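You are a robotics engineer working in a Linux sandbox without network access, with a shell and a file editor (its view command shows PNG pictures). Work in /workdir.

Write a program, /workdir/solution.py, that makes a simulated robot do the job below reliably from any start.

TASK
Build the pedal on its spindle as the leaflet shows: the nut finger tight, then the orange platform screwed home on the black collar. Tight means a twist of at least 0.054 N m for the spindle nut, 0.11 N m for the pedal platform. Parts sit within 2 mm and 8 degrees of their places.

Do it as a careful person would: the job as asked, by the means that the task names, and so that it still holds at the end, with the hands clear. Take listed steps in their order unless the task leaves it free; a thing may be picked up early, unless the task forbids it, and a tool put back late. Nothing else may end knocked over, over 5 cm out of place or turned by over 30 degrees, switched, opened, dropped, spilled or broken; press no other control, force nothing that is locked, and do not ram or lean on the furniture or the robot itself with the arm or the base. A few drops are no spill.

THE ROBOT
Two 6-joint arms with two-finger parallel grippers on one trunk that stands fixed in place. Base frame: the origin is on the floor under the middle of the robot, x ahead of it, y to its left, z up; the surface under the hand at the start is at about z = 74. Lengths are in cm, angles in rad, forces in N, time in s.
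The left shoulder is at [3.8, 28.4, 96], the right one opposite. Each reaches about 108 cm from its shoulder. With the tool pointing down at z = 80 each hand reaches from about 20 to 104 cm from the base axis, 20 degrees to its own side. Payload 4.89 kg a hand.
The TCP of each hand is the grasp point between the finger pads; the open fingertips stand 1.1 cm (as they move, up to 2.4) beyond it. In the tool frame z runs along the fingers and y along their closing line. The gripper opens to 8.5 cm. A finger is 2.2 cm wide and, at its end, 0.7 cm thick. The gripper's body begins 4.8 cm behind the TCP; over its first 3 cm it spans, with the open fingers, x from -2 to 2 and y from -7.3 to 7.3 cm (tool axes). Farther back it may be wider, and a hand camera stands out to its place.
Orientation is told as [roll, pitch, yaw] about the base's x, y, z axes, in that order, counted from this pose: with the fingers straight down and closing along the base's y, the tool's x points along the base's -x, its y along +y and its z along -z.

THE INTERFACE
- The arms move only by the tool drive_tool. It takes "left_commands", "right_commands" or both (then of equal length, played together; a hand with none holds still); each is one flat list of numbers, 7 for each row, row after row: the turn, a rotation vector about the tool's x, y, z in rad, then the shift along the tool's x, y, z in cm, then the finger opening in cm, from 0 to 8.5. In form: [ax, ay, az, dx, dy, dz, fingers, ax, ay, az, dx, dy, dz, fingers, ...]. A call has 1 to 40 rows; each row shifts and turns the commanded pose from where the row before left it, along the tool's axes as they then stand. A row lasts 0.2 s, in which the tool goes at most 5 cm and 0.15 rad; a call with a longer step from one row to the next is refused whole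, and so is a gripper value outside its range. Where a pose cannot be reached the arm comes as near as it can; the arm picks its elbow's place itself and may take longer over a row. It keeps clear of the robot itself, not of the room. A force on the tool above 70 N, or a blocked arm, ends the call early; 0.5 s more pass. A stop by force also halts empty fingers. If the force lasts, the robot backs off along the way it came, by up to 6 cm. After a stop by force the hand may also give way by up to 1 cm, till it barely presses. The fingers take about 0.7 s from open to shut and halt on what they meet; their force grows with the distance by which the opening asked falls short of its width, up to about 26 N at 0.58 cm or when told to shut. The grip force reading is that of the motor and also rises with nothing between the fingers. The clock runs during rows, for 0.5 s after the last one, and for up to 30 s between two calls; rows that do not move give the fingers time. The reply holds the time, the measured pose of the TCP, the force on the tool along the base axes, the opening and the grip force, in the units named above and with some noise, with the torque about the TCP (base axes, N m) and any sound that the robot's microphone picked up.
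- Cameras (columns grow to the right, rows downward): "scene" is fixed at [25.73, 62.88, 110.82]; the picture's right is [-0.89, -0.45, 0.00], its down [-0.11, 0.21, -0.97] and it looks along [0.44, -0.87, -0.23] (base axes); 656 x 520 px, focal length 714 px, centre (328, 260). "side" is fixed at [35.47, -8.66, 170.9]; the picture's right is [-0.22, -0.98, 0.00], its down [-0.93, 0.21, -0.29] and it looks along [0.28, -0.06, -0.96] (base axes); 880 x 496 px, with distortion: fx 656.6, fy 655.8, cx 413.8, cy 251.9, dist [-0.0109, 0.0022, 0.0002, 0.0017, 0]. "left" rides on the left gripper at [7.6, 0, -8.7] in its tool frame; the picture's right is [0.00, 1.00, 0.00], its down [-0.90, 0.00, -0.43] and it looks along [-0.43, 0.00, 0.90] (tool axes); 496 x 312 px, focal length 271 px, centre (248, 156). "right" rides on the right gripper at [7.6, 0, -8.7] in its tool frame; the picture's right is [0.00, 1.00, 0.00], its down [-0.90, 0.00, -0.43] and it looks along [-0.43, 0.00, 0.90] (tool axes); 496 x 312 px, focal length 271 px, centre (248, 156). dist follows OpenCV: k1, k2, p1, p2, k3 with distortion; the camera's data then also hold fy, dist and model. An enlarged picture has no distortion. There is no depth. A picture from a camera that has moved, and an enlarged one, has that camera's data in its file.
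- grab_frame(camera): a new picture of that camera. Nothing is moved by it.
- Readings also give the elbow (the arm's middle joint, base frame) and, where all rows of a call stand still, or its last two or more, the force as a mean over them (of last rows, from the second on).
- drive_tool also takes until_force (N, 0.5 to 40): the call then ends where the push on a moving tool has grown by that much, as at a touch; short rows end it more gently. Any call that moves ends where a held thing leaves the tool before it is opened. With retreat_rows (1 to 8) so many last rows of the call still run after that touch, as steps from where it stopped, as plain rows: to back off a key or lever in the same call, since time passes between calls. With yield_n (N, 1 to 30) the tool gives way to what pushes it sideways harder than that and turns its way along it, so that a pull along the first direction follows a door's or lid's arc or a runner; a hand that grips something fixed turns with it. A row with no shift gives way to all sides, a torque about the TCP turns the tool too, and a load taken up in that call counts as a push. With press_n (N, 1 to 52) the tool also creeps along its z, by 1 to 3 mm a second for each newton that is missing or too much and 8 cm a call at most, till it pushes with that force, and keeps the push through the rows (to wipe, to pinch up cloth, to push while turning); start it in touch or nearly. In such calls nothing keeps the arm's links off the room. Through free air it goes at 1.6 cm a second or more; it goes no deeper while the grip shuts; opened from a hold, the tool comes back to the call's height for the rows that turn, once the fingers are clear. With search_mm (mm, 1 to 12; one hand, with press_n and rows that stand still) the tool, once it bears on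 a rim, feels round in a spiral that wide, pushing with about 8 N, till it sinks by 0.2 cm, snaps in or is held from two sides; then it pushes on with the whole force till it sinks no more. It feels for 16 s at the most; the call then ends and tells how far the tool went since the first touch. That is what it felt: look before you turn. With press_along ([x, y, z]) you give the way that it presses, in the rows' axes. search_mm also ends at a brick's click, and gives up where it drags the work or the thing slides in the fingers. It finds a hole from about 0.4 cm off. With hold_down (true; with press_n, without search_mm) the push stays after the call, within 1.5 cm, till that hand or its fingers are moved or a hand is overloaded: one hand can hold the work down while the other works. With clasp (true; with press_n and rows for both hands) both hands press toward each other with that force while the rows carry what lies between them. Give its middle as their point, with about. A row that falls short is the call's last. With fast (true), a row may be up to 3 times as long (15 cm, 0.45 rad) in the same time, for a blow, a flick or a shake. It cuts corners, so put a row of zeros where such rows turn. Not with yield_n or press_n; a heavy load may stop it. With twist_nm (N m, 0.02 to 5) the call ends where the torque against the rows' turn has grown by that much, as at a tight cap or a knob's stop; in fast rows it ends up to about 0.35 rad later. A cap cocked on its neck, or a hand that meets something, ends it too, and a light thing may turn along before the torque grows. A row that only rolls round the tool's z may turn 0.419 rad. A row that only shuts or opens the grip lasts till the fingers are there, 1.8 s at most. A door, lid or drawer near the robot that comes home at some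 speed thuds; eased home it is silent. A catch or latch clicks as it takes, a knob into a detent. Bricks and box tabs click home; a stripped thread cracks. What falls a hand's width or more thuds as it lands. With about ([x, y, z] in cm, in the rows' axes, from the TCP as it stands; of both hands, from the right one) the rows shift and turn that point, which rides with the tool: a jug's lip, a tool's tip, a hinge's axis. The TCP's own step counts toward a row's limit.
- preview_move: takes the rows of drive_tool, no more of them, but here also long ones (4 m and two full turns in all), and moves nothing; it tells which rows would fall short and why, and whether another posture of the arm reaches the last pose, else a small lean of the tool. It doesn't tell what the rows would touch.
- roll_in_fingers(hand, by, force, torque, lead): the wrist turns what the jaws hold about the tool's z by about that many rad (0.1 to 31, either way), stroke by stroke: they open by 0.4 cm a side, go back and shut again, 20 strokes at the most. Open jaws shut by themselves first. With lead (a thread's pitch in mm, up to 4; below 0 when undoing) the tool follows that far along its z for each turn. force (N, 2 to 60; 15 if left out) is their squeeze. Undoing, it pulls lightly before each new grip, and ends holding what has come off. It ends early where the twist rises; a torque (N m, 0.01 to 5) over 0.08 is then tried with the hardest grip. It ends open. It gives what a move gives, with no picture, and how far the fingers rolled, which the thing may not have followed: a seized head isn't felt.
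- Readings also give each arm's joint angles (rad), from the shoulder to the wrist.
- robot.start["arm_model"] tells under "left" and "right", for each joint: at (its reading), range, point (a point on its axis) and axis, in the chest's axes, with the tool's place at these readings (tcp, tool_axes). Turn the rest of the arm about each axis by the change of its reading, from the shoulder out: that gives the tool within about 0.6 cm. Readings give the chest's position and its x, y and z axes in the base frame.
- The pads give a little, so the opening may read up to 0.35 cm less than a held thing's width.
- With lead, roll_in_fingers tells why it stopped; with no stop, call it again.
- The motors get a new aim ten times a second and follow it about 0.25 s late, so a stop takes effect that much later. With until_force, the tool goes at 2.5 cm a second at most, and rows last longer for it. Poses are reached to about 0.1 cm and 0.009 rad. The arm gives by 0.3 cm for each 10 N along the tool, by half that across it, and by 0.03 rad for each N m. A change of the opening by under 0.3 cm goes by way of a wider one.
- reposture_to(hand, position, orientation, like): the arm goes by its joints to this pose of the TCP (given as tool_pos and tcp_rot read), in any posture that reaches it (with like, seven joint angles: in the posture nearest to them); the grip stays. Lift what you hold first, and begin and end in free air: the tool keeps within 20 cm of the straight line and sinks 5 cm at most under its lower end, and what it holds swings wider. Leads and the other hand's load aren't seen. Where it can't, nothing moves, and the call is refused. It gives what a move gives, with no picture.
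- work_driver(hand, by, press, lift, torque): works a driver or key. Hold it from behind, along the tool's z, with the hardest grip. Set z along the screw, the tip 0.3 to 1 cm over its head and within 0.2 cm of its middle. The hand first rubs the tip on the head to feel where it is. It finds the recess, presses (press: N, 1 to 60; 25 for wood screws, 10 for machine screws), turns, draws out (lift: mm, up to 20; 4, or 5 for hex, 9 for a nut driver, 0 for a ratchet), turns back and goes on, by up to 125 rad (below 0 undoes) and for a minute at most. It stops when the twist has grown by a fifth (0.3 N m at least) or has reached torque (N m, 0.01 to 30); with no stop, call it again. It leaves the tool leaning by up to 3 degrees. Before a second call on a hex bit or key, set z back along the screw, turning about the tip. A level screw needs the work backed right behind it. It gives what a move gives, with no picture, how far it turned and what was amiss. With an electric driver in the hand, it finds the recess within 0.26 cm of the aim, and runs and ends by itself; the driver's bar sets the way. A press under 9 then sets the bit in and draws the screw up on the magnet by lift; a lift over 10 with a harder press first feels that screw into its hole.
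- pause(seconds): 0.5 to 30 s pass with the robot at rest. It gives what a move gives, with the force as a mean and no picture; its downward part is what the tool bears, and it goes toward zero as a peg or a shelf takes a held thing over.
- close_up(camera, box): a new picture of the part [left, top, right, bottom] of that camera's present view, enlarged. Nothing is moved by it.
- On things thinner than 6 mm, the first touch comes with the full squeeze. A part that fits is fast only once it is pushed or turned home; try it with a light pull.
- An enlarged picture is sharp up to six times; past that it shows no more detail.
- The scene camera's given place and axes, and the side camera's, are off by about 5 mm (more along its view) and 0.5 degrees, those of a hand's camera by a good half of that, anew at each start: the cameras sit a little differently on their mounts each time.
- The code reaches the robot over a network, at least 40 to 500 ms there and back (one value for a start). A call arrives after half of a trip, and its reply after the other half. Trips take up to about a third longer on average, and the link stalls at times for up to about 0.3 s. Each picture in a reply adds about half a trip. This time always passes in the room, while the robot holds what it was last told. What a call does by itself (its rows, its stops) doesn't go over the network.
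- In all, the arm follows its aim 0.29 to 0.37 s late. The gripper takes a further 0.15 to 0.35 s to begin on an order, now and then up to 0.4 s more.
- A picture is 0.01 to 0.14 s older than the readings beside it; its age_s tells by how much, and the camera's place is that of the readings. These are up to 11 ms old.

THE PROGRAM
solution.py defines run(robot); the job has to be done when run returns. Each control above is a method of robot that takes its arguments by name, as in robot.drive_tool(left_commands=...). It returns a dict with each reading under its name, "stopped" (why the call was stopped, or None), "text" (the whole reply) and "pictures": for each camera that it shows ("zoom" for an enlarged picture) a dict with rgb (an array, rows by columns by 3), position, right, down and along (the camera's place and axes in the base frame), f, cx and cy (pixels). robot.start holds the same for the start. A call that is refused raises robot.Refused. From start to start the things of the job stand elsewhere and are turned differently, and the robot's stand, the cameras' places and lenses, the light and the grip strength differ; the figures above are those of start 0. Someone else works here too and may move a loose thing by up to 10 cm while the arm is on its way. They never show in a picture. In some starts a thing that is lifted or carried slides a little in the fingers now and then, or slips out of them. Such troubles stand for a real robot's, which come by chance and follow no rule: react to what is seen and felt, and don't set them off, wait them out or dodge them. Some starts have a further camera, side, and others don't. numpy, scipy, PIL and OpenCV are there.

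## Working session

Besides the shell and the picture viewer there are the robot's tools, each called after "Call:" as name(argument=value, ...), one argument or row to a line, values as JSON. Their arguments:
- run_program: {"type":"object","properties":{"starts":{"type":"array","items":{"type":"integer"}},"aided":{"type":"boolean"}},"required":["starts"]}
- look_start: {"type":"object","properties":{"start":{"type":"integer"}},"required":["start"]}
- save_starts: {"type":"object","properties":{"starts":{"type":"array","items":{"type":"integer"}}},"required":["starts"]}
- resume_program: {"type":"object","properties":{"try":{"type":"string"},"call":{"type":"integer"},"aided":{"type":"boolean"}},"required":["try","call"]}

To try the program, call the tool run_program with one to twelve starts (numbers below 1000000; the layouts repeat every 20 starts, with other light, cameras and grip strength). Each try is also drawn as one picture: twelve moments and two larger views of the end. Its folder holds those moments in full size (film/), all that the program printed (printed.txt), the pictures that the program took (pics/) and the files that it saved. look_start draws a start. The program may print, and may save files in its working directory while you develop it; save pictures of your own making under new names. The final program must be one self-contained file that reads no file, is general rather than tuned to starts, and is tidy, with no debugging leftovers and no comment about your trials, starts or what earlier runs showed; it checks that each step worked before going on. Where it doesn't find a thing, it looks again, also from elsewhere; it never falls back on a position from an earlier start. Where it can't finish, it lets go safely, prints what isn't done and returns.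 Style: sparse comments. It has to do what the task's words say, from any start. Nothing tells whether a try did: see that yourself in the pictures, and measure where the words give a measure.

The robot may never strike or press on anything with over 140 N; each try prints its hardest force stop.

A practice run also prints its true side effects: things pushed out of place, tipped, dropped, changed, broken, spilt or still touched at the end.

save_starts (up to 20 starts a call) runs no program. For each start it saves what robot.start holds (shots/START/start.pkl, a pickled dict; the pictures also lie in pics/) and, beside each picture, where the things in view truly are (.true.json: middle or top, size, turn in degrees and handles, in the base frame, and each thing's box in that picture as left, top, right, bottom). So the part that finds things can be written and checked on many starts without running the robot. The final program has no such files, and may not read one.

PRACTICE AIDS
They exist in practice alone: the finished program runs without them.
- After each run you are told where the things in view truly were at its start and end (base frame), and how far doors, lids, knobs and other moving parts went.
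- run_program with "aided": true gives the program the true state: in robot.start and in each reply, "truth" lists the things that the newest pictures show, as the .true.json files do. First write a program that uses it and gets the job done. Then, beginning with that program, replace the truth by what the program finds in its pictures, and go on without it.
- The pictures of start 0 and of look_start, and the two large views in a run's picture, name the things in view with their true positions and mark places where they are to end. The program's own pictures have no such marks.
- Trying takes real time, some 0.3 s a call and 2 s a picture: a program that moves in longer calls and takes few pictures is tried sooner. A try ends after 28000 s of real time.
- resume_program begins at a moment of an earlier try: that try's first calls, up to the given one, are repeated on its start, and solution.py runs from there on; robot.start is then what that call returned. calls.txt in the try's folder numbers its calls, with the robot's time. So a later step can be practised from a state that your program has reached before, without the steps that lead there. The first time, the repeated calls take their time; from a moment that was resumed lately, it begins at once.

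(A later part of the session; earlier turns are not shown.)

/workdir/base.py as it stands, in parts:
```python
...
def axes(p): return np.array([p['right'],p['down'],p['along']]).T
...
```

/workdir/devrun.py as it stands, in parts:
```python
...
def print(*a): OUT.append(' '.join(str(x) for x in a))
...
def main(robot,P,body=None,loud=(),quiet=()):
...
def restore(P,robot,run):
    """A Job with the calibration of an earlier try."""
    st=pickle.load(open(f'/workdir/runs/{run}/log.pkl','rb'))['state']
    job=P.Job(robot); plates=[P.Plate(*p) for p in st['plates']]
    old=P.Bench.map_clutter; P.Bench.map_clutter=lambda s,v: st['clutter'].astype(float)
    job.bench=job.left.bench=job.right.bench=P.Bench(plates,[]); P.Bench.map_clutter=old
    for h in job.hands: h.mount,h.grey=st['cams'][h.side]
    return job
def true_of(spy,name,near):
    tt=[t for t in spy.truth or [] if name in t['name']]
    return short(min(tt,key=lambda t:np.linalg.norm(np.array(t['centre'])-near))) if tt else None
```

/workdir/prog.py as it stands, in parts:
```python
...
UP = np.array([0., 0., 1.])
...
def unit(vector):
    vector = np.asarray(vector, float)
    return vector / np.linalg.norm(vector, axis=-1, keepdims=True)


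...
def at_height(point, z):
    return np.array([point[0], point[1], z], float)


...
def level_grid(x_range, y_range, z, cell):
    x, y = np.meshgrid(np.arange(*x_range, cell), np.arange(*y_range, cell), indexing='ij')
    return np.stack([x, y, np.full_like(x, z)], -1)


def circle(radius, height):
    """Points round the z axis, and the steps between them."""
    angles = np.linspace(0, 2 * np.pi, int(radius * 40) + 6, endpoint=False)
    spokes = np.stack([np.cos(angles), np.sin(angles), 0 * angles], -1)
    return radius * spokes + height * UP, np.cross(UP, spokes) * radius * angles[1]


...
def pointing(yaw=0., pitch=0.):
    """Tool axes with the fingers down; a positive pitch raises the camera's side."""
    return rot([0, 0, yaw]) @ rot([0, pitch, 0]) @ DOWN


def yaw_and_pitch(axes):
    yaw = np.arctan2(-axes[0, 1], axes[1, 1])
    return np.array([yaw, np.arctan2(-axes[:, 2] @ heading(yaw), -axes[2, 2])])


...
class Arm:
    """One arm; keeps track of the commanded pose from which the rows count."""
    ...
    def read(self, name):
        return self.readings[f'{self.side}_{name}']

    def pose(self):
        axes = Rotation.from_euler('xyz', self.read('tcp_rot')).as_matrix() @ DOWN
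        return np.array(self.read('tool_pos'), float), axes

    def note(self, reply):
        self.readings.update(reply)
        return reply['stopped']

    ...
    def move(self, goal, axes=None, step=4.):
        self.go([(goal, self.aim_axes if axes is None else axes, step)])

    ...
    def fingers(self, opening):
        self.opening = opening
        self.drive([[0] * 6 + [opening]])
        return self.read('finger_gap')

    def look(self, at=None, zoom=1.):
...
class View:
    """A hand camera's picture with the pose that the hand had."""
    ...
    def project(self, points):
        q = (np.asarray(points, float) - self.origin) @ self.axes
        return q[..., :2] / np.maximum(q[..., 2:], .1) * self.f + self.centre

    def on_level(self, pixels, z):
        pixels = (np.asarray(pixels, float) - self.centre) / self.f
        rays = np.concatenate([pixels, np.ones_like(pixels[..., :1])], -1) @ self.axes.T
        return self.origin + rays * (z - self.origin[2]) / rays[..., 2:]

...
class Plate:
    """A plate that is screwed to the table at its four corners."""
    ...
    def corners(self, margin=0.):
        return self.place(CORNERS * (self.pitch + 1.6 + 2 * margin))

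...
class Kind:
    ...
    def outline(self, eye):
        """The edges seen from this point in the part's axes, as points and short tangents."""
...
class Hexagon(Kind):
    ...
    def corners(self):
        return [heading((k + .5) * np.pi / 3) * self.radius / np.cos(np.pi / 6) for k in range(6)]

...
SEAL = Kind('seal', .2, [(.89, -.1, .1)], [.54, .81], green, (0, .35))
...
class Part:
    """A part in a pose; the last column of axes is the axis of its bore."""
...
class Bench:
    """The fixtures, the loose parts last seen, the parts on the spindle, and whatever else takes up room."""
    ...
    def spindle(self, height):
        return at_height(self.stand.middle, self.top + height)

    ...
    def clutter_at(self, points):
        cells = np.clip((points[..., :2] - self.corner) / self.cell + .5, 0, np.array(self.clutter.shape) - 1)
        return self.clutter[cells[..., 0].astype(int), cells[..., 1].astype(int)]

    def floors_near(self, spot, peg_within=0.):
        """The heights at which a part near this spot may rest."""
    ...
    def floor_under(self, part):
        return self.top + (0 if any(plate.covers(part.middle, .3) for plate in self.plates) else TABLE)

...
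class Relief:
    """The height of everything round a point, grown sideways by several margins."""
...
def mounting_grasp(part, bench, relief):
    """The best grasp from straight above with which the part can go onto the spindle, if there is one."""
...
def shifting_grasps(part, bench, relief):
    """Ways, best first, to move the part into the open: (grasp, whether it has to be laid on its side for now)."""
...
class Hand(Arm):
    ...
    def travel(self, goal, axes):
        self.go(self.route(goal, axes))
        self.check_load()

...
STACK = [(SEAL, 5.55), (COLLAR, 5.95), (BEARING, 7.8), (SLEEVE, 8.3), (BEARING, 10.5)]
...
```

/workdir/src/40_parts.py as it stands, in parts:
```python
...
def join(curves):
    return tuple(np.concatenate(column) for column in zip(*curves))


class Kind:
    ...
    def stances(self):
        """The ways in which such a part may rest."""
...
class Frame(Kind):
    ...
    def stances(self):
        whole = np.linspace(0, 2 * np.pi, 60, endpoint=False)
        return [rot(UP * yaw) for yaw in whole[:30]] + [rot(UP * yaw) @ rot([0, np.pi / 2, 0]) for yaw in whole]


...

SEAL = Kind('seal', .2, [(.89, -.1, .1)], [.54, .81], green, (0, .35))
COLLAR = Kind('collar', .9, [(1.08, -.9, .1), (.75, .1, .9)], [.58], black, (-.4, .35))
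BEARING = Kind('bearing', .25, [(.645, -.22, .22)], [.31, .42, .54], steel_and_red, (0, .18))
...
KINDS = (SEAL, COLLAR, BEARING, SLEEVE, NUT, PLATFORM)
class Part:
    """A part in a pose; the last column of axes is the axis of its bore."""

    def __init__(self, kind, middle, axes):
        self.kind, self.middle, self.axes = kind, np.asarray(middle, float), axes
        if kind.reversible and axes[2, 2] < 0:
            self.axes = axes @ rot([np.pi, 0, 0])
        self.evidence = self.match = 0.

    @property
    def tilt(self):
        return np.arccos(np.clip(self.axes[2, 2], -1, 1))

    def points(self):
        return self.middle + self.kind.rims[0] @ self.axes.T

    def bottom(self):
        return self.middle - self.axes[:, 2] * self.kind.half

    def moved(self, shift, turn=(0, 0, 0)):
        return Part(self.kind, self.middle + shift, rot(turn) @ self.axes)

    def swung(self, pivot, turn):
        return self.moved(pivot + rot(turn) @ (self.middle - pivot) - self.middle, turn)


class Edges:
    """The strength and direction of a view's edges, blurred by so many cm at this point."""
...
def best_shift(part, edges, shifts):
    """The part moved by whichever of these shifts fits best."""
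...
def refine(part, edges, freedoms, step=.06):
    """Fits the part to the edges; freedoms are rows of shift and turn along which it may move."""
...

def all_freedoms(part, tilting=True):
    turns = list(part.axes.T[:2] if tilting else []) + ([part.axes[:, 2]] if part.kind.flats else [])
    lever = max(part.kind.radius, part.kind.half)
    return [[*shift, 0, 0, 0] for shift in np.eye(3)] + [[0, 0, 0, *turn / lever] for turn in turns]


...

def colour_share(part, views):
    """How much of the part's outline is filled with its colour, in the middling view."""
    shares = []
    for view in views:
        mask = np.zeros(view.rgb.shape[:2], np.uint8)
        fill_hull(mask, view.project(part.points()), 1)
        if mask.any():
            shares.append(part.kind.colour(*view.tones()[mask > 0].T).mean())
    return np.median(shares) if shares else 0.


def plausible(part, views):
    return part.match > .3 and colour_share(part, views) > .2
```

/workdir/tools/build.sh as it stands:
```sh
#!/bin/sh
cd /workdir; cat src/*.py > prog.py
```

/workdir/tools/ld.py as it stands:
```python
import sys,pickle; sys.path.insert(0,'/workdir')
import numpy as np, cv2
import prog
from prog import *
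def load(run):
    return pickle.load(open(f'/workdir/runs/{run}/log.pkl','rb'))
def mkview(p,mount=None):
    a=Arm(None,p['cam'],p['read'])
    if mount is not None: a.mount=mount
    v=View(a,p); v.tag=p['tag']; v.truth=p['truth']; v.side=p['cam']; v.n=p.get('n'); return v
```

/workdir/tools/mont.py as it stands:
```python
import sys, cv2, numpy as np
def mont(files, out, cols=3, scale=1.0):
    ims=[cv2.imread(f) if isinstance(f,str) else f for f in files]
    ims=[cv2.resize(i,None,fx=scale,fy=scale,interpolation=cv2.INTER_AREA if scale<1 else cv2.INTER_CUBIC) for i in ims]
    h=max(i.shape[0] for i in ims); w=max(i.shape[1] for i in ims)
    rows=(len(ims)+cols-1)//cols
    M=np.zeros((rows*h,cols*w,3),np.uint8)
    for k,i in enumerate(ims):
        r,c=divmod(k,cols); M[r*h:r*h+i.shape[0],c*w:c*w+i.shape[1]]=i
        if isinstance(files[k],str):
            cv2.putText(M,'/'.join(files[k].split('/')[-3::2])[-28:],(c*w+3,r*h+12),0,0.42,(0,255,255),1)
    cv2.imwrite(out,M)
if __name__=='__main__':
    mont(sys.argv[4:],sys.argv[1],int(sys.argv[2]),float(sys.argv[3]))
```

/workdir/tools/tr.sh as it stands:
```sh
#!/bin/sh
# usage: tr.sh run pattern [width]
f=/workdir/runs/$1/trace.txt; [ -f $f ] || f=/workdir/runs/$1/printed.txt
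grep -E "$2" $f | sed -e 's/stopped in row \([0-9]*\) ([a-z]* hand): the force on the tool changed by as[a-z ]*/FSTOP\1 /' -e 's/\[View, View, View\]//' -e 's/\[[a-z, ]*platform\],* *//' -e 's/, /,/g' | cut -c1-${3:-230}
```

```bash
cd /workdir; grep -v fingers runs/018_start18/trace.txt | sed 's/seal //g; s/, /,/g' | cut -c1-300
```

```text
fast dy0 n3 at [58.21 16.49 78.23] | gap 1.82 [58.22 16.49 78.24] [58.2,16.5,76.2] y-90 t0 | gap 1.79 [58.22 16.49 78.24] [58.2,16.5,76.2] y-90 t0 | open [58.2,16.5,76.2] y-90 t0
fast dy0.04 n12 at [58.21 16.47 78.24] | gap 1.79 [58.21 16.47 78.24] [58.2,16.5,76.2] y-90 t3 | gap 1.81 [58.21 16.47 78.25] [58.2,16.5,76.3] y-90 t5 | open [58.2,16.5,76.2] y-90 t0
fast dy-0.04 n12 at [58.14 16.43 78.27] | gap 1.84 [58.16 16.46 78.28] [58.2,16.5,76.4] y-90 t13 | gap 1.77 [58.17 16.46 78.27] [58.2,16.5,76.2] y-91 t3 | open [58.2,16.5,76.2] y-91 t0
fast dy0.09 n12 at [58.16 16.63 78.29] | gap 1.83 [58.15 16.56 78.32] [58.2,16.5,76.4] y-90 t13 | gap 1.83 [58.15 16.55 78.32] [58.2,16.5,76.3] y-90 t7 | open [58.2,16.5,76.2] y-90 t0
fast dy-0.09 n5 at [58.18 16.39 78.21] | gap 1.83 [58.22 16.45 78.22] [58.2,16.4,76.3] y-90 t8 | gap 1.78 [58.22 16.46 78.23] [58.2,16.4,76.3] y-90 t7 | open [58.2,16.4,76.2] y-90 t0
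slow dy0.09 n3 at [58.2  16.61 78.33] | gap 1.83 [58.21 16.59 78.23] [58.2,16.6,76.2] y-91 t0 | gap 1.8 [58.21 16.59 78.23] [58.2,16.6,76.2] y-91 t0 | open [58.2,16.6,76.2] y-91 t0
slow dy-0.09 n3 at [58.2  16.43 78.34] | gap 1.78 [58.12 16.42 78.32] [58.2,16.4,76.2] y-91 t1 | gap 1.81 [58.12 16.43 78.32] [58.2,16.4,76.2] y-91 t0 | open [58.2,16.4,76.2] y-91 t0
fast dy0.09 n12 at [58.28 16.61 77.86] | gap 1.8 [58.28 16.6  77.86] [58.2,16.6,76.3] y-91 t0 | gap 1.79 [58.29 16.6  77.87] [58.2,16.6,76.2] y-91 t0 | open [58.2,16.6,76.2] y-91 t0
fast dy-0.09 n12 at [58.21 16.35 77.92] | gap 1.81 [58.21 16.39 77.9 ] [58.2,16.4,76.2] y-91 t1 | gap 1.81 [58.19 16.39 77.88] [58.2,16.4,76.3] y-91 t1 | open [58.2,16.4,76.2] y-91 t0
fast dy0.09 n12 at [58.21 16.63 78.43] | gap 1.83 [58.21 16.5  78.45] [58.2,16.5,76.4] y-92 t17 | gap 1.79 [58.2  16.5  78.45] [58.2,16.5,76.4] y-93 t5 | open [58.2,16.5,76.2] y-93 t0
fast dy-0.09 n7 at [58.23 16.41 78.55] | gap 1.78 [58.22 16.44 78.48] [58.3,16.4,76.3] y-91 t2 | gap 1.81 [58.28 16.42 78.49] [58.2,16.4,76.2] y-95 t2 | open [58.2,16.4,76.2] y-95 t0
PLATES [([64.153,-2.0,74.942],np.float64(-0.0003)),([63.166,13.998,74.942],np.float64(-0.0015)),([64.146,-19.004,74.942],np.float64(0.0001))]
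END clock 300.8 calls 193 pics 33
```

```bash
cd /workdir; cat > solution.py <<'E'
import sys; sys.path.insert(0,'/workdir')
import prog, devrun
from prog import *
from devrun import print
def body(spy):
    job=devrun.restore(prog,spy,'016_start18'); h=job.left; b=job.bench
    def tr(name):
        p=h.pose()[0]-2*UP; h.look(p,4); return devrun.true_of(spy,name,p)
    def test(name,at,width,depth,half,rim,offs,press):
        h.opening=width+1
        tcp=np.array(at)+UP*(2.41-depth)
        h.travel(tcp+2*UP,pointing()); h.move(tcp,step=.4)
        for o in (.65,.32,0): h.fingers(width+o)
        h.fingers(0); off=h.pose()[0]-at; off[1]=0
        h.move(h.aim+3*UP,step=.5)
        S=np.array([64.17,-2.0,0])
        h.travel(S+off+UP*(87.2+half),pointing())
        for dx,dy in offs:
            h.move(S+off+[dx,dy,rim+half+.3],step=.5)
            t0=h.readings['clock']; p0=h.pose()[0]
            r=spy.drive_tool(left_commands=[0.]*7*2,press_n=press,search_mm=3)
            h.note(r); h.aim,h.aim_axes=h.pose()
            print(name,dx,dy,'from',(p0-S-off).round(2),'to',(h.aim-S-off-half*UP).round(2),f"{h.readings['clock']-t0:.0f}s",h.read('contact_force'),h.read('finger_gap'),tr(name),r['stopped'])
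            last=h.aim.copy()
            if (dx,dy)!=offs[-1]: h.move(at_height(h.aim,rim+half+off[2]+.4),pointing(),step=.4)
        print(r['text'][-400:])
        h.fingers(width+.9); print(tr(name))
    offs=[(0,0),(.15,0),(0,.15),(-.2,.1),(.1,-.2),(0,0)]
    test('seal',[58.2,16.5,76.2],1.78,.65,.2,82.6,offs,8)
    test('collar',[68.0,11.5,76.9],2.16,.75,.9,82.6,offs,8)
    test('bearing',[58.4,12.9,75.05],1.29,.17,.25,86.65,offs,8)
    test('sleeve',[63.2,14.0,77.1],1.01,.4,1.1,86.65,offs,8)
def run(robot): devrun.main(robot, prog, body)
E
```

```text
(no output)
```

Call:
resume_program(
  try="016_start18",
  call=47,
  aided=true,
)

```text
start 18: the program ran to its end; ended at 492 s after 137 calls; force stops 0; side effects: none; picture: runs/019_start18/film.png
truly, at the start (base frame, cm): spindle seal middle [58.2, 16.5, 76.2], turned -90.0 degrees; lock collar middle [68.0, 11.5, 76.9], turned -90.0 degrees; pedal bearing middle [58.4, 12.9, 75.0], turned -87.0 degrees; pedal bearing middle [67.1, 16.0, 75.5], turned -65.0 degrees; bearing sleeve middle [63.2, 14.0, 77.1], turned -90.0 degrees; spindle nut middle [64.1, -14.9, 75.1], turned -86.0 degrees; pedal platform middle [67.7, -19.0, 81.0], turned -90.0 degrees; leaflet middle [83.6, -1.2, 87.3], turned -92.0 degrees; red plug middle [59.1, -38.6, 74.6], turned 0.0 degrees; yellow plug middle [52.7, -38.6, 74.6], turned 0.0 degrees; white plug middle [55.9, -45.0, 74.6], turned 0.0 degrees; blue plug middle [62.3, -45.0, 74.6], turned 0.0 degrees
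truly, at the end (base frame, cm): spindle seal middle [64.2, -2.0, 80.6], turned -90.0 degrees; lock collar middle [64.2, -2.0, 81.7], turned -91.0 degrees; pedal bearing middle [58.5, 12.6, 75.0], turned -87.0 degrees; pedal bearing middle [67.1, 16.0, 75.5], turned -65.0 degrees; bearing sleeve middle [64.2, -2.0, 83.8], turned -67.0 degrees; spindle nut middle [64.1, -14.9, 75.1], turned -86.0 degrees; pedal platform middle [67.7, -19.0, 81.0], turned -90.0 degrees; leaflet middle [83.6, -1.2, 87.3], turned -92.0 degrees; yellow plug middle [52.7, -38.6, 74.6], turned 0.0 degrees; red plug middle [59.1, -38.6, 74.6], turned 0.0 degrees; white plug middle [55.9, -45.0, 74.6], turned 0.0 degrees; blue plug middle [62.3, -45.0, 74.6], turned 0.0 degrees
END clock 491.5 calls 137 pics 28
```

```bash
cd /workdir; grep -v "fingers(\|STOP" runs/019_start18/trace.txt | sed 's/, /,/g' | cut -c1-330
```

```text
seal 0 0 from [-1.10e-01 -3.00e-02  8.32e+01] to [4.000e-02 0.000e+00 8.082e+01] 7s [0.8,-0.8,0.9] 1.8 seal [64.2,-2.0,81.0] y-90 t0 stopped in row 2 (left hand): it sank and bears again,or is held from two sides; the commanded pose is now the measured one
seal 0.15 0 from [ 0.15  0.09 83.08] to [-1.000e-02  2.000e-02  8.083e+01] 6s [0.8,0.6,1.2] 1.8 seal [64.2,-2.0,81.0] y-90 t0 stopped in row 2 (left hand): it sank and bears again,or is held from two sides; the commanded pose is now the measured one
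seal 0 0.15 from [-5.000e-02  9.000e-02  8.312e+01] to [ 0.    0.   80.81] 5s [0.2,-0.9,0.5] 1.8 seal [64.2,-2.0,81.0] y-90 t0 stopped in row 2 (left hand): it sank and bears again,or is held from two sides; the commanded pose is now the measured one
seal -0.2 0.1 from [-0.21  0.13 83.12] to [ 1.000e-02 -4.000e-02  8.082e+01] 7s [-0.1,0.4,1.6] 1.8 seal [64.2,-2.0,81.0] y-90 t0 stopped in row 2 (left hand): it sank and bears again,or is held from two sides; the commanded pose is now the measured one
seal 0.1 -0.2 from [ 0.1  -0.24 83.07] to [ 4.000e-02 -1.000e-02  8.082e+01] 7s [0.0,-0.5,1.1] 1.8 seal [64.2,-2.0,81.0] y-91 t0 stopped in row 2 (left hand): it sank and bears again,or is held from two sides; the commanded pose is now the measured one
seal 0 0 from [-0.09  0.   83.04] to [ 1.000e-02 -3.000e-02  8.081e+01] 5s [0.3,-0.5,0.9] 1.8 seal [64.2,-2.0,81.0] y-90 t1 stopped in row 2 (left hand): it sank and bears again,or is held from two sides; the commanded pose is now the measured one
69,-0.138]
right_elbow: [-3.14,-40.12,137.55]
left joints allow a turn about the tool's z of: [3.491,-2.443]
the left tool went since the first touch: [0.07,-0.03,-1.72]
chest position: [0.01,0.02,95.99]
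chest axes: [[1.0,0.0,0.0],[0.0,1.0,0.0],[0.0,0.0,1.0]]
stopped in row 2 (left hand): it sank and bears again,or is held from two sides; the commanded pose is now the measured one
seal [64.2,-2.0,80.6] y-90 t0
collar 0 0 from [-6.000e-02 -5.000e-02  8.374e+01] to [ 0.09  0.   80.81] 7s [-0.4,0.5,1.2] 2.22 collar [64.2,-2.0,81.7] y-90 t0 stopped in row 2 (left hand): it sank and bears again,or is held from two sides; the commanded pose is now the measured one
collar 0.15 0 from [ 0.13  0.09 83.72] to [ 5.000e-02 -4.000e-02  8.079e+01] 8s [0.2,1.5,1.2] 2.22 collar [64.2,-2.0,81.7] y-90 t0 stopped in row 2 (left hand): it sank and bears again,or is held from two sides; the commanded pose is now the measured one
collar 0 0.15 from [7.000e-02 1.600e-01 8.385e+01] to [ 1.000e-01 -3.000e-02  8.079e+01] 8s [-0.3,0.7,0.4] 2.22 collar [64.2,-2.0,81.7] y-90 t0 stopped in row 2 (left hand): it sank and bears again,or is held from two sides; the commanded pose is now the measured one
collar -0.2 0.1 from [-0.21  0.13 83.89] to [4.000e-02 0.000e+00 8.077e+01] 6s [0.6,-1.3,0.8] 2.22 collar [64.2,-2.0,81.7] y-90 t0 stopped in row 2 (left hand): it sank and bears again,or is held from two sides; the commanded pose is now the measured one
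collar 0.1 -0.2 from [ 5.00e-02 -1.80e-01  8.39e+01] to [ 3.000e-02 -1.000e-02  8.077e+01] 4s [-0.2,-0.3,0.7] 2.22 collar [64.2,-2.0,81.7] y-90 t0 stopped in row 2 (left hand): it sank and bears again,or is held from two sides; the commanded pose is now the measured one
collar 0 0 from [ 3.000e-02 -1.000e-01  8.378e+01] to [1.000e-02 3.000e-02 8.076e+01] 8s [0.4,-0.3,0.4] 2.22 collar [64.2,-2.0,81.7] y-91 t0 stopped in row 2 (left hand): it sank and bears again,or is held from two sides; the commanded pose is now the measured one
.569,-0.138]
right_elbow: [-3.14,-40.12,137.55]
left joints allow a turn about the tool's z of: [3.491,-2.443]
the left tool went since the first touch: [-0.05,0.05,0.0]
chest position: [0.01,0.02,95.99]
chest axes: [[1.0,0.0,0.0],[0.0,1.0,0.0],[0.0,0.0,1.0]]
stopped in row 2 (left hand): it sank and bears again,or is held from two sides; the commanded pose is now the measured one
collar [64.2,-2.0,81.7] y-91 t0
bearing 0 0 from [-6.000e-02 -1.700e-01  8.725e+01] to [-0.23 -0.89 85.68] 18s [-1.6,-3.8,5.5] 0.01 sleeve [63.2,14.0,77.1] y-90 t0 None
bearing 0.15 0 from [1.200e-01 8.000e-02 8.718e+01] to [1.000e-02 4.000e-01 8.624e+01] 18s [-2.9,-0.3,7.2] 0.01 sleeve [63.2,14.0,77.1] y-90 t0 None
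bearing 0 0.15 from [-0.    0.25 87.02] to [-0.25  0.55 86.25] 18s [-2.2,-3.5,8.9] 0.01 sleeve [63.2,14.0,77.1] y-90 t0 None
bearing -0.2 0.1 from [-0.13  0.23 86.98] to [-0.41  0.56 86.24] 18s [-2.7,-4.4,7.4] 0.01 sleeve [63.2,14.0,77.1] y-90 t0 None
bearing 0.1 -0.2 from [ 6.000e-02 -1.400e-01  8.722e+01] to [ 0.27 -0.47 86.23] 18s [2.1,3.9,7.2] 0.01 sleeve [63.2,14.0,77.1] y-90 t0 None
bearing 0 0 from [3.000e-02 5.000e-02 8.723e+01] to [ 0.25  0.34 86.25] 18s [-3.0,-1.6,9.0] 0.01 sleeve [63.2,14.0,77.1] y-90 t0 None
3,-0.04,-0.01]
right_finger_gap: 8.53
right_grip_force: 0.0
right_joint angles: [-0.136,-0.223,0.0,2.04,1.817,1.569,-0.138]
right_elbow: [-3.14,-40.12,137.55]
left joints allow a turn about the tool's z of: [3.491,-2.618]
the left tool went since the first touch: [0.23,0.31,0.0]
chest position: [-0.02,-0.0,95.98]
chest axes: [[1.0,0.0,0.0003],[0.0,1.0,0.0],[-0.0003,0.0,1.0]]
sleeve [63.2,14.0,77.1] y-90 t0
sleeve 0 0 from [-4.000e-02 -4.000e-02  8.813e+01] to [7.000e-02 4.000e-02 8.266e+01] 11s [-0.2,0.5,0.9] 1.03 sleeve [64.2,-2.0,83.8] y-90 t1 stopped in row 2 (left hand): it sank and bears again,or is held from two sides; the commanded pose is now the measured one
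sleeve 0.15 0 from [2.300e-01 3.000e-02 8.805e+01] to [ 5.000e-02 -1.000e-02  8.259e+01] 6s [0.7,-0.3,0.7] 1.03 sleeve [64.2,-2.0,83.8] y-67 t1 stopped in row 2 (left hand): it sank and bears again,or is held from two sides; the commanded pose is now the measured one
sleeve 0 0.15 from [3.000e-02 1.500e-01 8.806e+01] to [ 9.00e-02 -2.00e-02  8.26e+01] 12s [-1.3,0.5,1.3] 1.03 sleeve [64.2,-2.0,83.8] y-67 t0 stopped in row 2 (left hand): it sank and bears again,or is held from two sides; the commanded pose is now the measured one
sleeve -0.2 0.1 from [-0.22  0.15 88.05] to [3.00e-02 1.00e-02 8.26e+01] 7s [-1.1,-0.5,1.2] 1.03 sleeve [64.2,-2.0,83.8] y-66 t1 stopped in row 2 (left hand): it sank and bears again,or is held from two sides; the commanded pose is now the measured one
sleeve 0.1 -0.2 from [-0.   -0.19 87.98] to [ 2.00e-02 -2.00e-02  8.26e+01] 6s [0.6,0.4,1.1] 1.03 sleeve [64.2,-2.0,83.8] y-66 t1 stopped in row 2 (left hand): it sank and bears again,or is held from two sides; the commanded pose is now the measured one
sleeve 0 0 from [-2.000e-02  4.000e-02  8.795e+01] to [ 6.000e-02 -1.000e-02  8.259e+01] 8s [-2.2,2.0,0.9] 1.03 sleeve [64.2,-2.0,83.8] y-67 t0 stopped in row 2 (left hand): it sank and bears again,or is held from two sides; the commanded pose is now the measured one
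right_elbow: [-3.14,-40.12,137.55]
left joints allow a turn about the tool's z of: [3.491,-2.443]
the left tool went since the first touch: [0.06,-0.01,0.0]
chest position: [-0.0,-0.0,95.98]
chest axes: [[1.0,-0.0001,0.0001],[0.0001,1.0,0.0],[-0.0001,0.0,1.0]]
stopped in row 2 (left hand): it sank and bears again,or is held from two sides; the commanded pose is now the measured one
sleeve [64.2,-2.0,83.8] y-67 t0
PLATES [([64.153,-2.0,74.942],np.float64(-0.0003)),([63.166,13.998,74.942],np.float64(-0.0015)),([64.146,-19.004,74.942],np.float64(0.0001))]
END clock 491.5 calls 137 pics 28
```

```bash
cd /workdir; tools/tr.sh 016_start15 '.' 260 | sed -n '22,62p' | grep -v "detect\|mounting"; echo; tools/tr.sh 016_start11 'pick|STOP|RAISED|set_down|feel|locate\(' 240 | head -14
```

```text
n58 t108 stack -> None
n58 t108 stack(collar,5.950)
n58 t108  l.fetch(collar,Plate)
n76 t143   l.locate(collar,Plate) -> <collar [69.5,15.68,75.68] tilt180 yaw180 m0.46 e4.0> | at [66.96,12.6,91.35] d[-0.04,0.02,-0.01] F[0.1,0.3,-0.4] Tz-0.01 gap8.51/0.1 pic31 TRUE collar [69.5,15.7,75.7] y60 t180 cpu7
n77 t143   l.pick(<collar [69.5,15.68,75.68] tilt180 yaw180 m0.46 e4.0>,G([68.35,16.34,77.45] yp(-0.52,-0.66) op3.16))
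n81 t154    l.feel([68.35,16.34,77.45],4,0.300) -> None | at [68.33,16.34,77.45] d[-0.02,-0.0,-0.0] F[0.1,0.6,-0.5] Tz0.01 gap3.19/0.1
n82 t155    l.fingers(1.910) -> 2.190 | at [68.33,16.34,77.45] d[-0.02,-0.0,-0.0] F[-0.1,-0.6,0.4] Tz0.02 gap2.19/7.7
n83 t157    l.fingers(0) -> 2.190 | at [68.33,16.34,77.45] d[-0.02,-0.0,-0.0] F[0.3,-0.4,0.1] Tz-0.01 gap2.19/25.2
n84 t157    l.measure_load() -> <collar [69.29,15.78,75.74] tilt180 yaw180 m0.51 e4.6> | at [68.33,16.34,77.45] d[-0.02,-0.0,-0.0] F[0.3,-0.4,0.1] Tz-0.01 gap2.19/25.2 load[0.18,-0.0,2.03] p2.480 pic33 TRUE collar [69.5,15.7,75.7] y60 t180
n85 t159   pick -> None | at [68.31,16.35,79.6] d[-0.03,0.01,-0.04] F[-0.3,-0.9,-1.2] Tz0.01 gap2.19/25.1 load[0.18,-0.0,2.03] p2.480 pic33
n85 t159   l.set_down(True)
n88 t169    l.feel([49.77,14.08,76.34],3) -> None | at [49.74,14.07,76.46] d[-0.03,-0.01,0.12] F[-0.3,1.1,1.4] Tz0.0 gap2.19/25.8
n89 t170    l.fingers(3.060) -> 3.060 | at [49.75,14.08,76.34] d[-0.02,-0.0,0.0] F[-0.1,-0.7,0.1] Tz0.02 gap3.06/0.1
n89 t170   set_down -> None | at [49.75,14.08,76.34] d[-0.02,-0.0,0.0] F[-0.1,-0.7,0.1] Tz0.02 gap3.06/0.1
n107 t206   l.locate(collar,Plate) -> <collar [49.85,15.81,74.98] tilt90 yaw90 m0.63 e6.8> | at [47.31,19.11,90.97] d[0.05,0.03,-0.01] F[0.1,0.1,0.0] Tz0.02 gap8.49/0.1 pic42 TRUE collar [49.8,15.8,75.1] y0 t90 cpu6
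n108 t206   l.pick(<collar [49.85,15.81,74.98] tilt90 yaw90 m0.63 e6.8>,G([49.85,16.63,76.67] yp(1.57,0.53) op3.16))
n112 t218    l.feel([49.85,16.63,76.67],4,0.300) -> None | at [49.86,16.64,76.66] d[0.01,0.01,-0.01] F[0.2,-0.1,-0.3] Tz-0.01 gap3.12/0.1
n113 t220    l.fingers(1.910) -> 2.180 | at [49.87,16.64,76.67] d[0.02,0.01,-0.0] F[0.3,-1.0,-0.7] Tz-0.03 gap2.18/8.1
n114 t221    l.fingers(0) -> 2.180 | at [49.87,16.64,76.67] d[0.02,0.01,-0.0] F[-0.2,1.5,-0.6] Tz0.01 gap2.18/25.9
n115 t221    l.measure_load() -> <collar [49.87,15.83,75.09] tilt90 yaw-90 m0.49 e4.1> | at [49.87,16.64,76.67] d[0.02,0.01,-0.0] F[-0.2,1.5,-0.6] Tz0.01 gap2.18/25.9 load[-0.09,0.0,1.77] p-1.049 pic44 TRUE collar [49.9,15.8,75.1] y0 t90
n116 t223   pick -> None | at [49.79,16.65,78.85] d[-0.04,0.01,-0.02] F[-0.3,-0.2,-0.1] Tz0.0 gap2.18/26.1 load[-0.09,0.0,1.77] p-1.049 pic44
n116 t223   l.set_down(False)
n119 t235    l.feel([33.29,20.0,76.57],3) -> None | at [33.29,19.99,76.53] d[-0.0,-0.01,-0.04] F[-0.2,0.1,-1.4] Tz-0.01 gap2.18/25.0
n120 t236    l.fingers(3.060) -> 3.090 | at [33.29,19.99,76.54] d[-0.0,-0.01,-0.03] F[-1.1,0.2,-0.1] Tz-0.01 gap3.09/0.0
n120 t236   set_down -> None | at [33.29,19.99,76.54] d[-0.0,-0.01,-0.03] F[-1.1,0.2,-0.1] Tz-0.01 gap3.09/0.0
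n246   l.locate(collar,Plate) RAISED GiveUp the collar is nowhere to be seen
n246  l.fetch(collar,Plate) RAISED GiveUp the collar is nowhere to be seen

n46 t85   l.locate(seal,Plate) -> <seal [63.2,11.47,76.17] tilt10 yaw-150 m0.57 e6.3> | at [60.65,8.4,91.99] d[-0.02,0.05,0.07] F[0.3,0.1,-0.7] Tz0.05 gap8.53/0.1 pic19 TRUE seal [63.2,11.5,76.2] y-90 t0 cpu8
n47 t85   l.pick(<seal [63.2,11.47,76.17] tilt10 yaw-150 m0.57 e6.3>,G([62.95,11.46,78.06] yp(0.01,-0.13) op2.78))
n51 t96    l.feel([62.95,11.46,78.06],4,0.300) -> None | at [62.96,11.53,77.99] d[0.01,0.07,-0.07] F[0.2,0.3,0.0] Tz-0.02 gap2.83/0.1
n55 t101   pick -> None | at [63.03,11.57,80.26] d[0.06,0.07,-0.0] F[0.8,-0.4,0.0] Tz0.01 gap1.77/37.2 load[-0.0,0.0,1.79] p-0.156 pic21
n55 t101   l.set_down(False)
n58 t110    l.feel([51.27,11.29,76.56],3) -> FSTOP9 | at [51.29,11.33,76.57] d[0.02,0.04,-0.0] F[-0.1,0.2,0.3] Tz0.0 gap1.77/37.1
n59 t112   set_down -> None | at [51.29,11.33,76.57] d[0.02,0.04,-0.0] F[-0.8,0.0,-0.1] Tz0.0 gap2.64/0.0
n77 t153   l.locate(seal,Plate) -> <seal [51.37,11.59,74.14] tilt11 yaw-180 m0.60 e6.7> | at [48.89,14.67,90.96] d[0.03,-0.02,-0.02] F[-0.3,-0.9,-0.4] Tz0.01 gap8.5/0.0 pic30 TRUE seal [51.4,11.6,74.2] y-1 t0 cpu13
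n77  l.fetch(seal,Plate) RAISED Mishap the seal lies where the fingers cannot take it
n94 t189   l.locate(seal,Plate) -> <seal [51.37,11.59,74.09] tilt14 yaw180 m0.58 e6.4> | at [48.98,8.51,90.98] d[0.06,0.03,-0.01] F[0.5,0.5,-0.2] Tz0.04 gap8.5/0.1 pic38 TRUE seal [51.4,11.6,74.2] y-1 t0 cpu9
n94  l.fetch(seal,Plate) RAISED Mishap the seal lies where the fingers cannot take it
n111 t224   l.locate(seal,Plate) -> <seal [51.36,11.58,74.11] tilt11 yaw0 m0.58 e6.4> | at [48.9,14.74,91.15] d[0.01,0.02,0.11] F[-0.3,1.0,-0.2] Tz0.02 gap8.5/0.0 pic46 TRUE seal [51.4,11.6,74.2] y-1 t0 cpu8
n111  l.fetch(seal,Plate) RAISED Mishap the seal lies where the fingers cannot take it
n128 t260   l.locate(seal,Plate) -> <seal [51.35,11.57,74.14] tilt15 yaw-152 m0.58 e6.5> | at [48.88,8.44,91.0] d[-0.0,-0.01,0.0] F[-0.1,-0.4,0.0] Tz-0.01 gap8.5/0.2 pic54 TRUE seal [51.4,11.6,74.2] y-1 t0 cpu8
```

```bash
cd /workdir; cat >> tools/ld.py <<'E'
def bench_of(D):
    st=D['state']; old=Bench.map_clutter
    plates=[Plate(*p) for p in st['plates']]
    views=[view_of(D,i) for i,p in enumerate(D['log']) if p['tag']=='survey']
    return Bench(plates,views)
def view_of(D,i):
    p=D['log'][i]; a=Arm(None,p['cam'],p['read']); a.mount,a.grey=D['state']['cams'][p['cam']]
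    v=View(a,p); v.tag=p['tag']; v.truth=p['truth']; v.side=p['cam']; v.n=p.get('n'); v.zoom=p['f']/271; return v
def draw(v,parts,col=(0,255,255)):
    im=v.rgb[:,:,::-1].astype(np.uint8).copy()
    for part in parts:
        pts,_=part.kind.outline((v.origin-part.middle)@part.axes)
        for x,y in v.project(part.middle+pts@part.axes.T): cv2.circle(im,(int(round(x)),int(round(y))),1,col,-1)
    return im
E
python - <<'E'
import sys; sys.path.insert(0,'/workdir/tools')
from ld import *
from mont import mont
D=load('016_start11'); ims=[]
for i in (17,18,19):
    v=view_of(D,i); p=Part(SEAL,[63.2,11.47,76.2],np.eye(3))
    c=v.project(p.middle).astype(int); 
    a=np.clip(v.rgb[:,:,::-1]*2.2,0,255).astype(np.uint8); v.rgb=np.clip(v.rgb*2.2,0,255); b=draw(v,[p])
    for im in (a,b): ims.append(cv2.resize(im[c[1]-75:c[1]+75,c[0]-75:c[0]+75],None,fx=2.6,fy=2.6,interpolation=cv2.INTER_CUBIC))
mont(ims[::2]+ims[1::2],'view/a.png',3,1)
E
```

```text
(no output)
```

View /workdir/view/a.png

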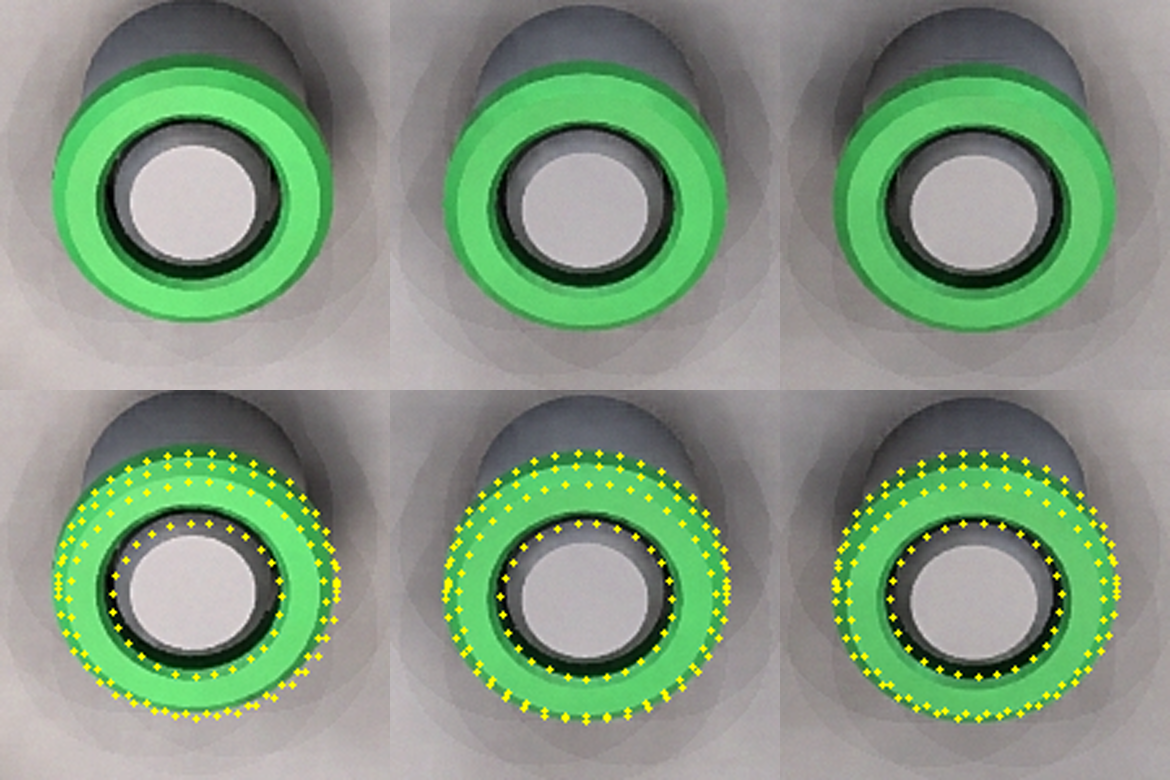

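```bash
cd /workdir; python - <<'E'
s=open('src/40_parts.py').read()
a=s.index('def all_freedoms'); b=s.index('def colour_share')
s=s[:a]+'''def freedoms(part, shifts, turns):
    lever = max(part.kind.radius, part.kind.half)
    return [[*shift, 0, 0, 0] for shift in shifts] + [[0, 0, 0, *turn / lever] for turn in turns]


def all_freedoms(part):
    return freedoms(part, np.eye(3), part.axes.T[:3 if part.kind.flats else 2])


def fit_part(kind, spot, views, bench):
    """The pose of a part of this kind that best explains the views, near the first view's ray to this spot."""
    edges = [Edges(view, spot, .05 * kind.grain) for view in views]
    reach = .4 + .35 * max(kind.radius, kind.half)
    shifts = level_grid((-reach, reach), (-reach, reach), 0, .09 * kind.grain).reshape(-1, 3)
    pixel, guesses = views[0].project(spot), []
    for axes in kind.stances():
        rise = -(kind.rims[0] @ axes[2]).min()
        for floor in bench.floors_near(spot, 2.5 * kind.grain if abs(axes[2, 2]) > .99 else 0):
            guesses.append(best_shift(Part(kind, views[0].on_level(pixel, floor + rise), axes), edges, shifts))
    guesses.sort(key=lambda part: -part.evidence)
    edges, step = [Edges(view, spot, .025 * kind.grain) for view in views], .06 * kind.grain
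    resting = [refine(guess, edges, freedoms(guess, np.eye(3)[:2], [UP] * (kind.flats > 0 or not guess.erect)), step)
               for guess in [guess for guess in guesses if not guess.leaning][:3]]
    resting = max(resting, key=lambda part: part.evidence)
    free = max((refine(guess, edges, all_freedoms(guess), step) for guess in guesses[:3]), key=lambda p: p.evidence)
    if free.leaning and free.match > 1.1 * resting.match and free.evidence > 1.15 * resting.evidence:
        return free
    return resting


'''+s[b:]
s=s.replace('''    def points(self):
        return self.middle + self.kind.rims''','''    @property
    def erect(self):
        return abs(self.axes[2, 2]) > .995

    @property
    def leaning(self):
        return not self.erect and abs(self.axes[2, 2]) > .1

    def points(self):
        return self.middle + self.kind.rims''')
s=s.replace("[.54, .81], green, (0, .35))","[.57, .82], green, (0, .65))")
open('src/40_parts.py','w').write(s)
E
sh tools/build.sh; cat > tools/t_fit.py <<'E'
import sys; sys.path.insert(0,'/workdir/tools')
from ld import *
from multiprocessing import Pool
import re
def one(r):
    D=load(r); L=D['log']; b=bench_of(D); out=[]
    txt=open(f'/workdir/runs/{r}/printed.txt').read()
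    i=0; seen=[]
    while i<len(L)-2:
        if 'locate' in L[i]['tag'] and all(L[j]['f']/271>5 and 'locate' in L[j]['tag'] for j in (i,i+1,i+2)):
            vs=[view_of(D,j) for j in (i,i+1,i+2)]; i+=3
            A=sum(np.eye(3)-np.outer(d,d) for d in [unit(v.on_level(np.array([247.5,155.5]),75)-v.origin) for v in vs])
            B=sum((np.eye(3)-np.outer(d,d))@v.origin for v,d in [(v,unit(v.on_level(np.array([247.5,155.5]),75)-v.origin)) for v in vs])
            spot=np.linalg.solve(A,B)
            if any(np.linalg.norm(spot-s)<1 for s in seen): continue
            seen.append(spot)
            t=min(vs[0].truth or [dict(centre=[0,0,0],name='none',tilt=0)],key=lambda t:np.linalg.norm(t['centre']-spot))
            real=np.linalg.norm(t['centre']-spot)<1.2
            kinds=[k for k in KINDS if real and k.name==t['name'].split()[-1]] or [SEAL,COLLAR,BEARING]
            for k in kinds:
                p=fit_part(k,spot,vs,b); sh=colour_share(p,vs)
                if real or plausible(p,vs):
                    out.append(f"{r[4:]} {i-3} {'REAL' if real else 'fake'} {k.name} t{np.degrees(p.tilt):.0f}/{t['tilt'] if real else ''} err{(p.middle-(t['centre'] if real else b.spindle(0))).round(2)} m{p.match:.2f} s{sh:.2f} cl{b.clutter_at(p.middle):.1f}")
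        else: i+=1
    return out
if __name__=='__main__':
    with Pool(2) as P:
        for o in P.imap(one,sys.argv[1:]): print('\n'.join(o))
E
time python tools/t_fit.py 016_start{0,1,2,4,5,11,14,15,18,19}
```

```text
start0 17 REAL seal t0/0 err[-0.01  0.01  0.05] m0.58 s0.65 cl0.0
start0 31 REAL collar t0/0 err[0.01 0.05 0.05] m0.48 s0.76 cl0.0
start0 42 REAL bearing t0/0 err[-0.01 -0.03  0.1 ] m0.73 s0.61 cl0.0
start0 63 REAL bearing t0/0 err[ 0.02 -0.05  0.1 ] m0.70 s0.61 cl0.0
start0 84 fake bearing t73/ err[10.73 13.87 -0.24] m0.63 s0.93 cl1.5
start1 15 REAL seal t0/0 err[ 0.01 -0.01 -0.01] m0.61 s0.66 cl0.0
start1 29 REAL collar t0/0 err[-0.04  0.   -0.01] m0.52 s0.75 cl0.0
start1 41 REAL bearing t0/0 err[0.05 0.02 0.04] m0.74 s0.58 cl0.0
start1 53 REAL sleeve t0/0 err[-0.01  0.02 -0.01] m0.68 s0.93 cl0.0
start1 66 REAL bearing t0/0 err[-0.01  0.04  0.04] m0.76 s0.58 cl0.0
start1 76 REAL bearing t0/0 err[-0.   -0.02  0.04] m0.77 s0.61 cl0.0
start2 15 REAL seal t0/0 err[-0.02  0.04 -0.01] m0.60 s0.65 cl0.0
start4 16 REAL seal t0/0 err[-0.   -0.    0.05] m0.61 s0.65 cl0.0
start5 15 REAL seal t0/0 err[0.01 0.01 0.01] m0.60 s0.65 cl0.0
start5 26 REAL collar t0/0 err[-0.01  0.01  0.01] m0.50 s0.77 cl0.0
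start5 39 REAL bearing t0/0 err[-0.01 -0.01  0.06] m0.74 s0.59 cl0.0
start5 52 REAL sleeve t0/0 err[-0.03 -0.    0.01] m0.68 s0.93 cl0.0
start5 65 REAL bearing t0/0 err[-0.01  0.    0.06] m0.78 s0.61 cl0.0
start5 86 fake bearing t75/ err[ 9.84 20.45 -0.53] m0.62 s0.93 cl1.5
start5 94 fake bearing t72/ err[ 9.71 22.17 -0.29] m0.64 s0.91 cl2.0
start11 17 REAL seal t0/0 err[-0.01 -0.04 -0.01] m0.57 s0.64 cl0.0
start11 28 REAL seal t0/0 err[-0.07  0.   -0.01] m0.58 s0.64 cl0.0
start14 16 REAL seal t0/0 err[ 0.    0.01 -0.02] m0.62 s0.64 cl0.0
start15 15 REAL seal t0/0 err[ 0.   -0.01 -0.02] m0.59 s0.64 cl0.0
start15 29 REAL collar t180/180 err[ 0.   -0.02 -0.02] m0.46 s0.41 cl0.0
start15 40 REAL collar t90/90 err[ 0.03  0.02 -0.04] m0.58 s0.62 cl0.0
start18 15 REAL seal t0/0 err[ 0.02 -0.    0.04] m0.60 s0.64 cl0.0
start19 15 REAL seal t0/0 err[0.02 0.02 0.05] m0.63 s0.66 cl0.0
real	0m20.796s
user	0m30.257s
sys	0m0.632s
```

```bash
cd /workdir; cat > /tmp/t.py <<'E'
import sys; sys.path.insert(0,'/workdir/tools')
from ld import *
import time
D=load('016_start1'); b=bench_of(D)
b.fitted=[Part(k,b.spindle(s+k.half),np.eye(3)) for k,s in STACK[:4]]
for off in [(.73,4.58),(0,3),(-3,0),(3,0),(2.3,2.3),(-2.2,0),(0,-2.2),(-4.8,0),(5,0),(0,6),(0,8),(7,0),(9,10)]:
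    pos=b.spindle(0)+[*off,0]; p=Part(BEARING,pos,np.eye(3)); p.middle[2]=b.floor_under(p)+.25
    t=time.time(); R=Relief(b,p.middle); g=mounting_grasp(p,b,R); s=shifting_grasps(p,b,R)
    print(off,round(p.middle[2],2),'mount',g and yaw_and_pitch(g.axes).round(2),len(s),[yaw_and_pitch(x[0].axes).round(2).tolist() for x in s[:2]],round(time.time()-t,1))
im=np.clip(b.clutter*9,0,255).astype(np.uint8); im=cv2.cvtColor(im,cv2.COLOR_GRAY2BGR)
for p in b.plates: cv2.polylines(im,[((p.corners()[:,:2]-b.corner)/b.cell)[:,::-1].astype(np.int32)],True,(0,255,255))
cv2.imwrite('view/a.png',im[::-1,::-1])
E
python /tmp/t.py
```

```text
(0.73, 4.58) 75.04 mount None 0 [] 0.4
(0, 3) 75.04 mount None 0 [] 0.4
(-3, 0) 75.04 mount None 0 [] 0.4
(3, 0) 75.04 mount None 0 [] 0.4
(2.3, 2.3) 75.04 mount None 0 [] 0.4
(-2.2, 0) 75.04 mount None 0 [] 0.4
(0, -2.2) 75.04 mount None 0 [] 0.4
(-4.8, 0) 74.24 mount None 0 [] 0.4
(5, 0) 74.24 mount None 0 [] 0.4
(0, 6) 74.24 mount None 0 [] 0.4
(0, 8) 74.24 mount [-1.17  0.  ] 236 [[-1.3, 0.0], [-1.56, 0.0]] 0.5
(7, 0) 74.24 mount [0.63 0.  ] 2 [[0.78, 0.0], [0.78, -0.13]] 0.4
(9, 10) 74.24 mount None 0 [] 0.4
```

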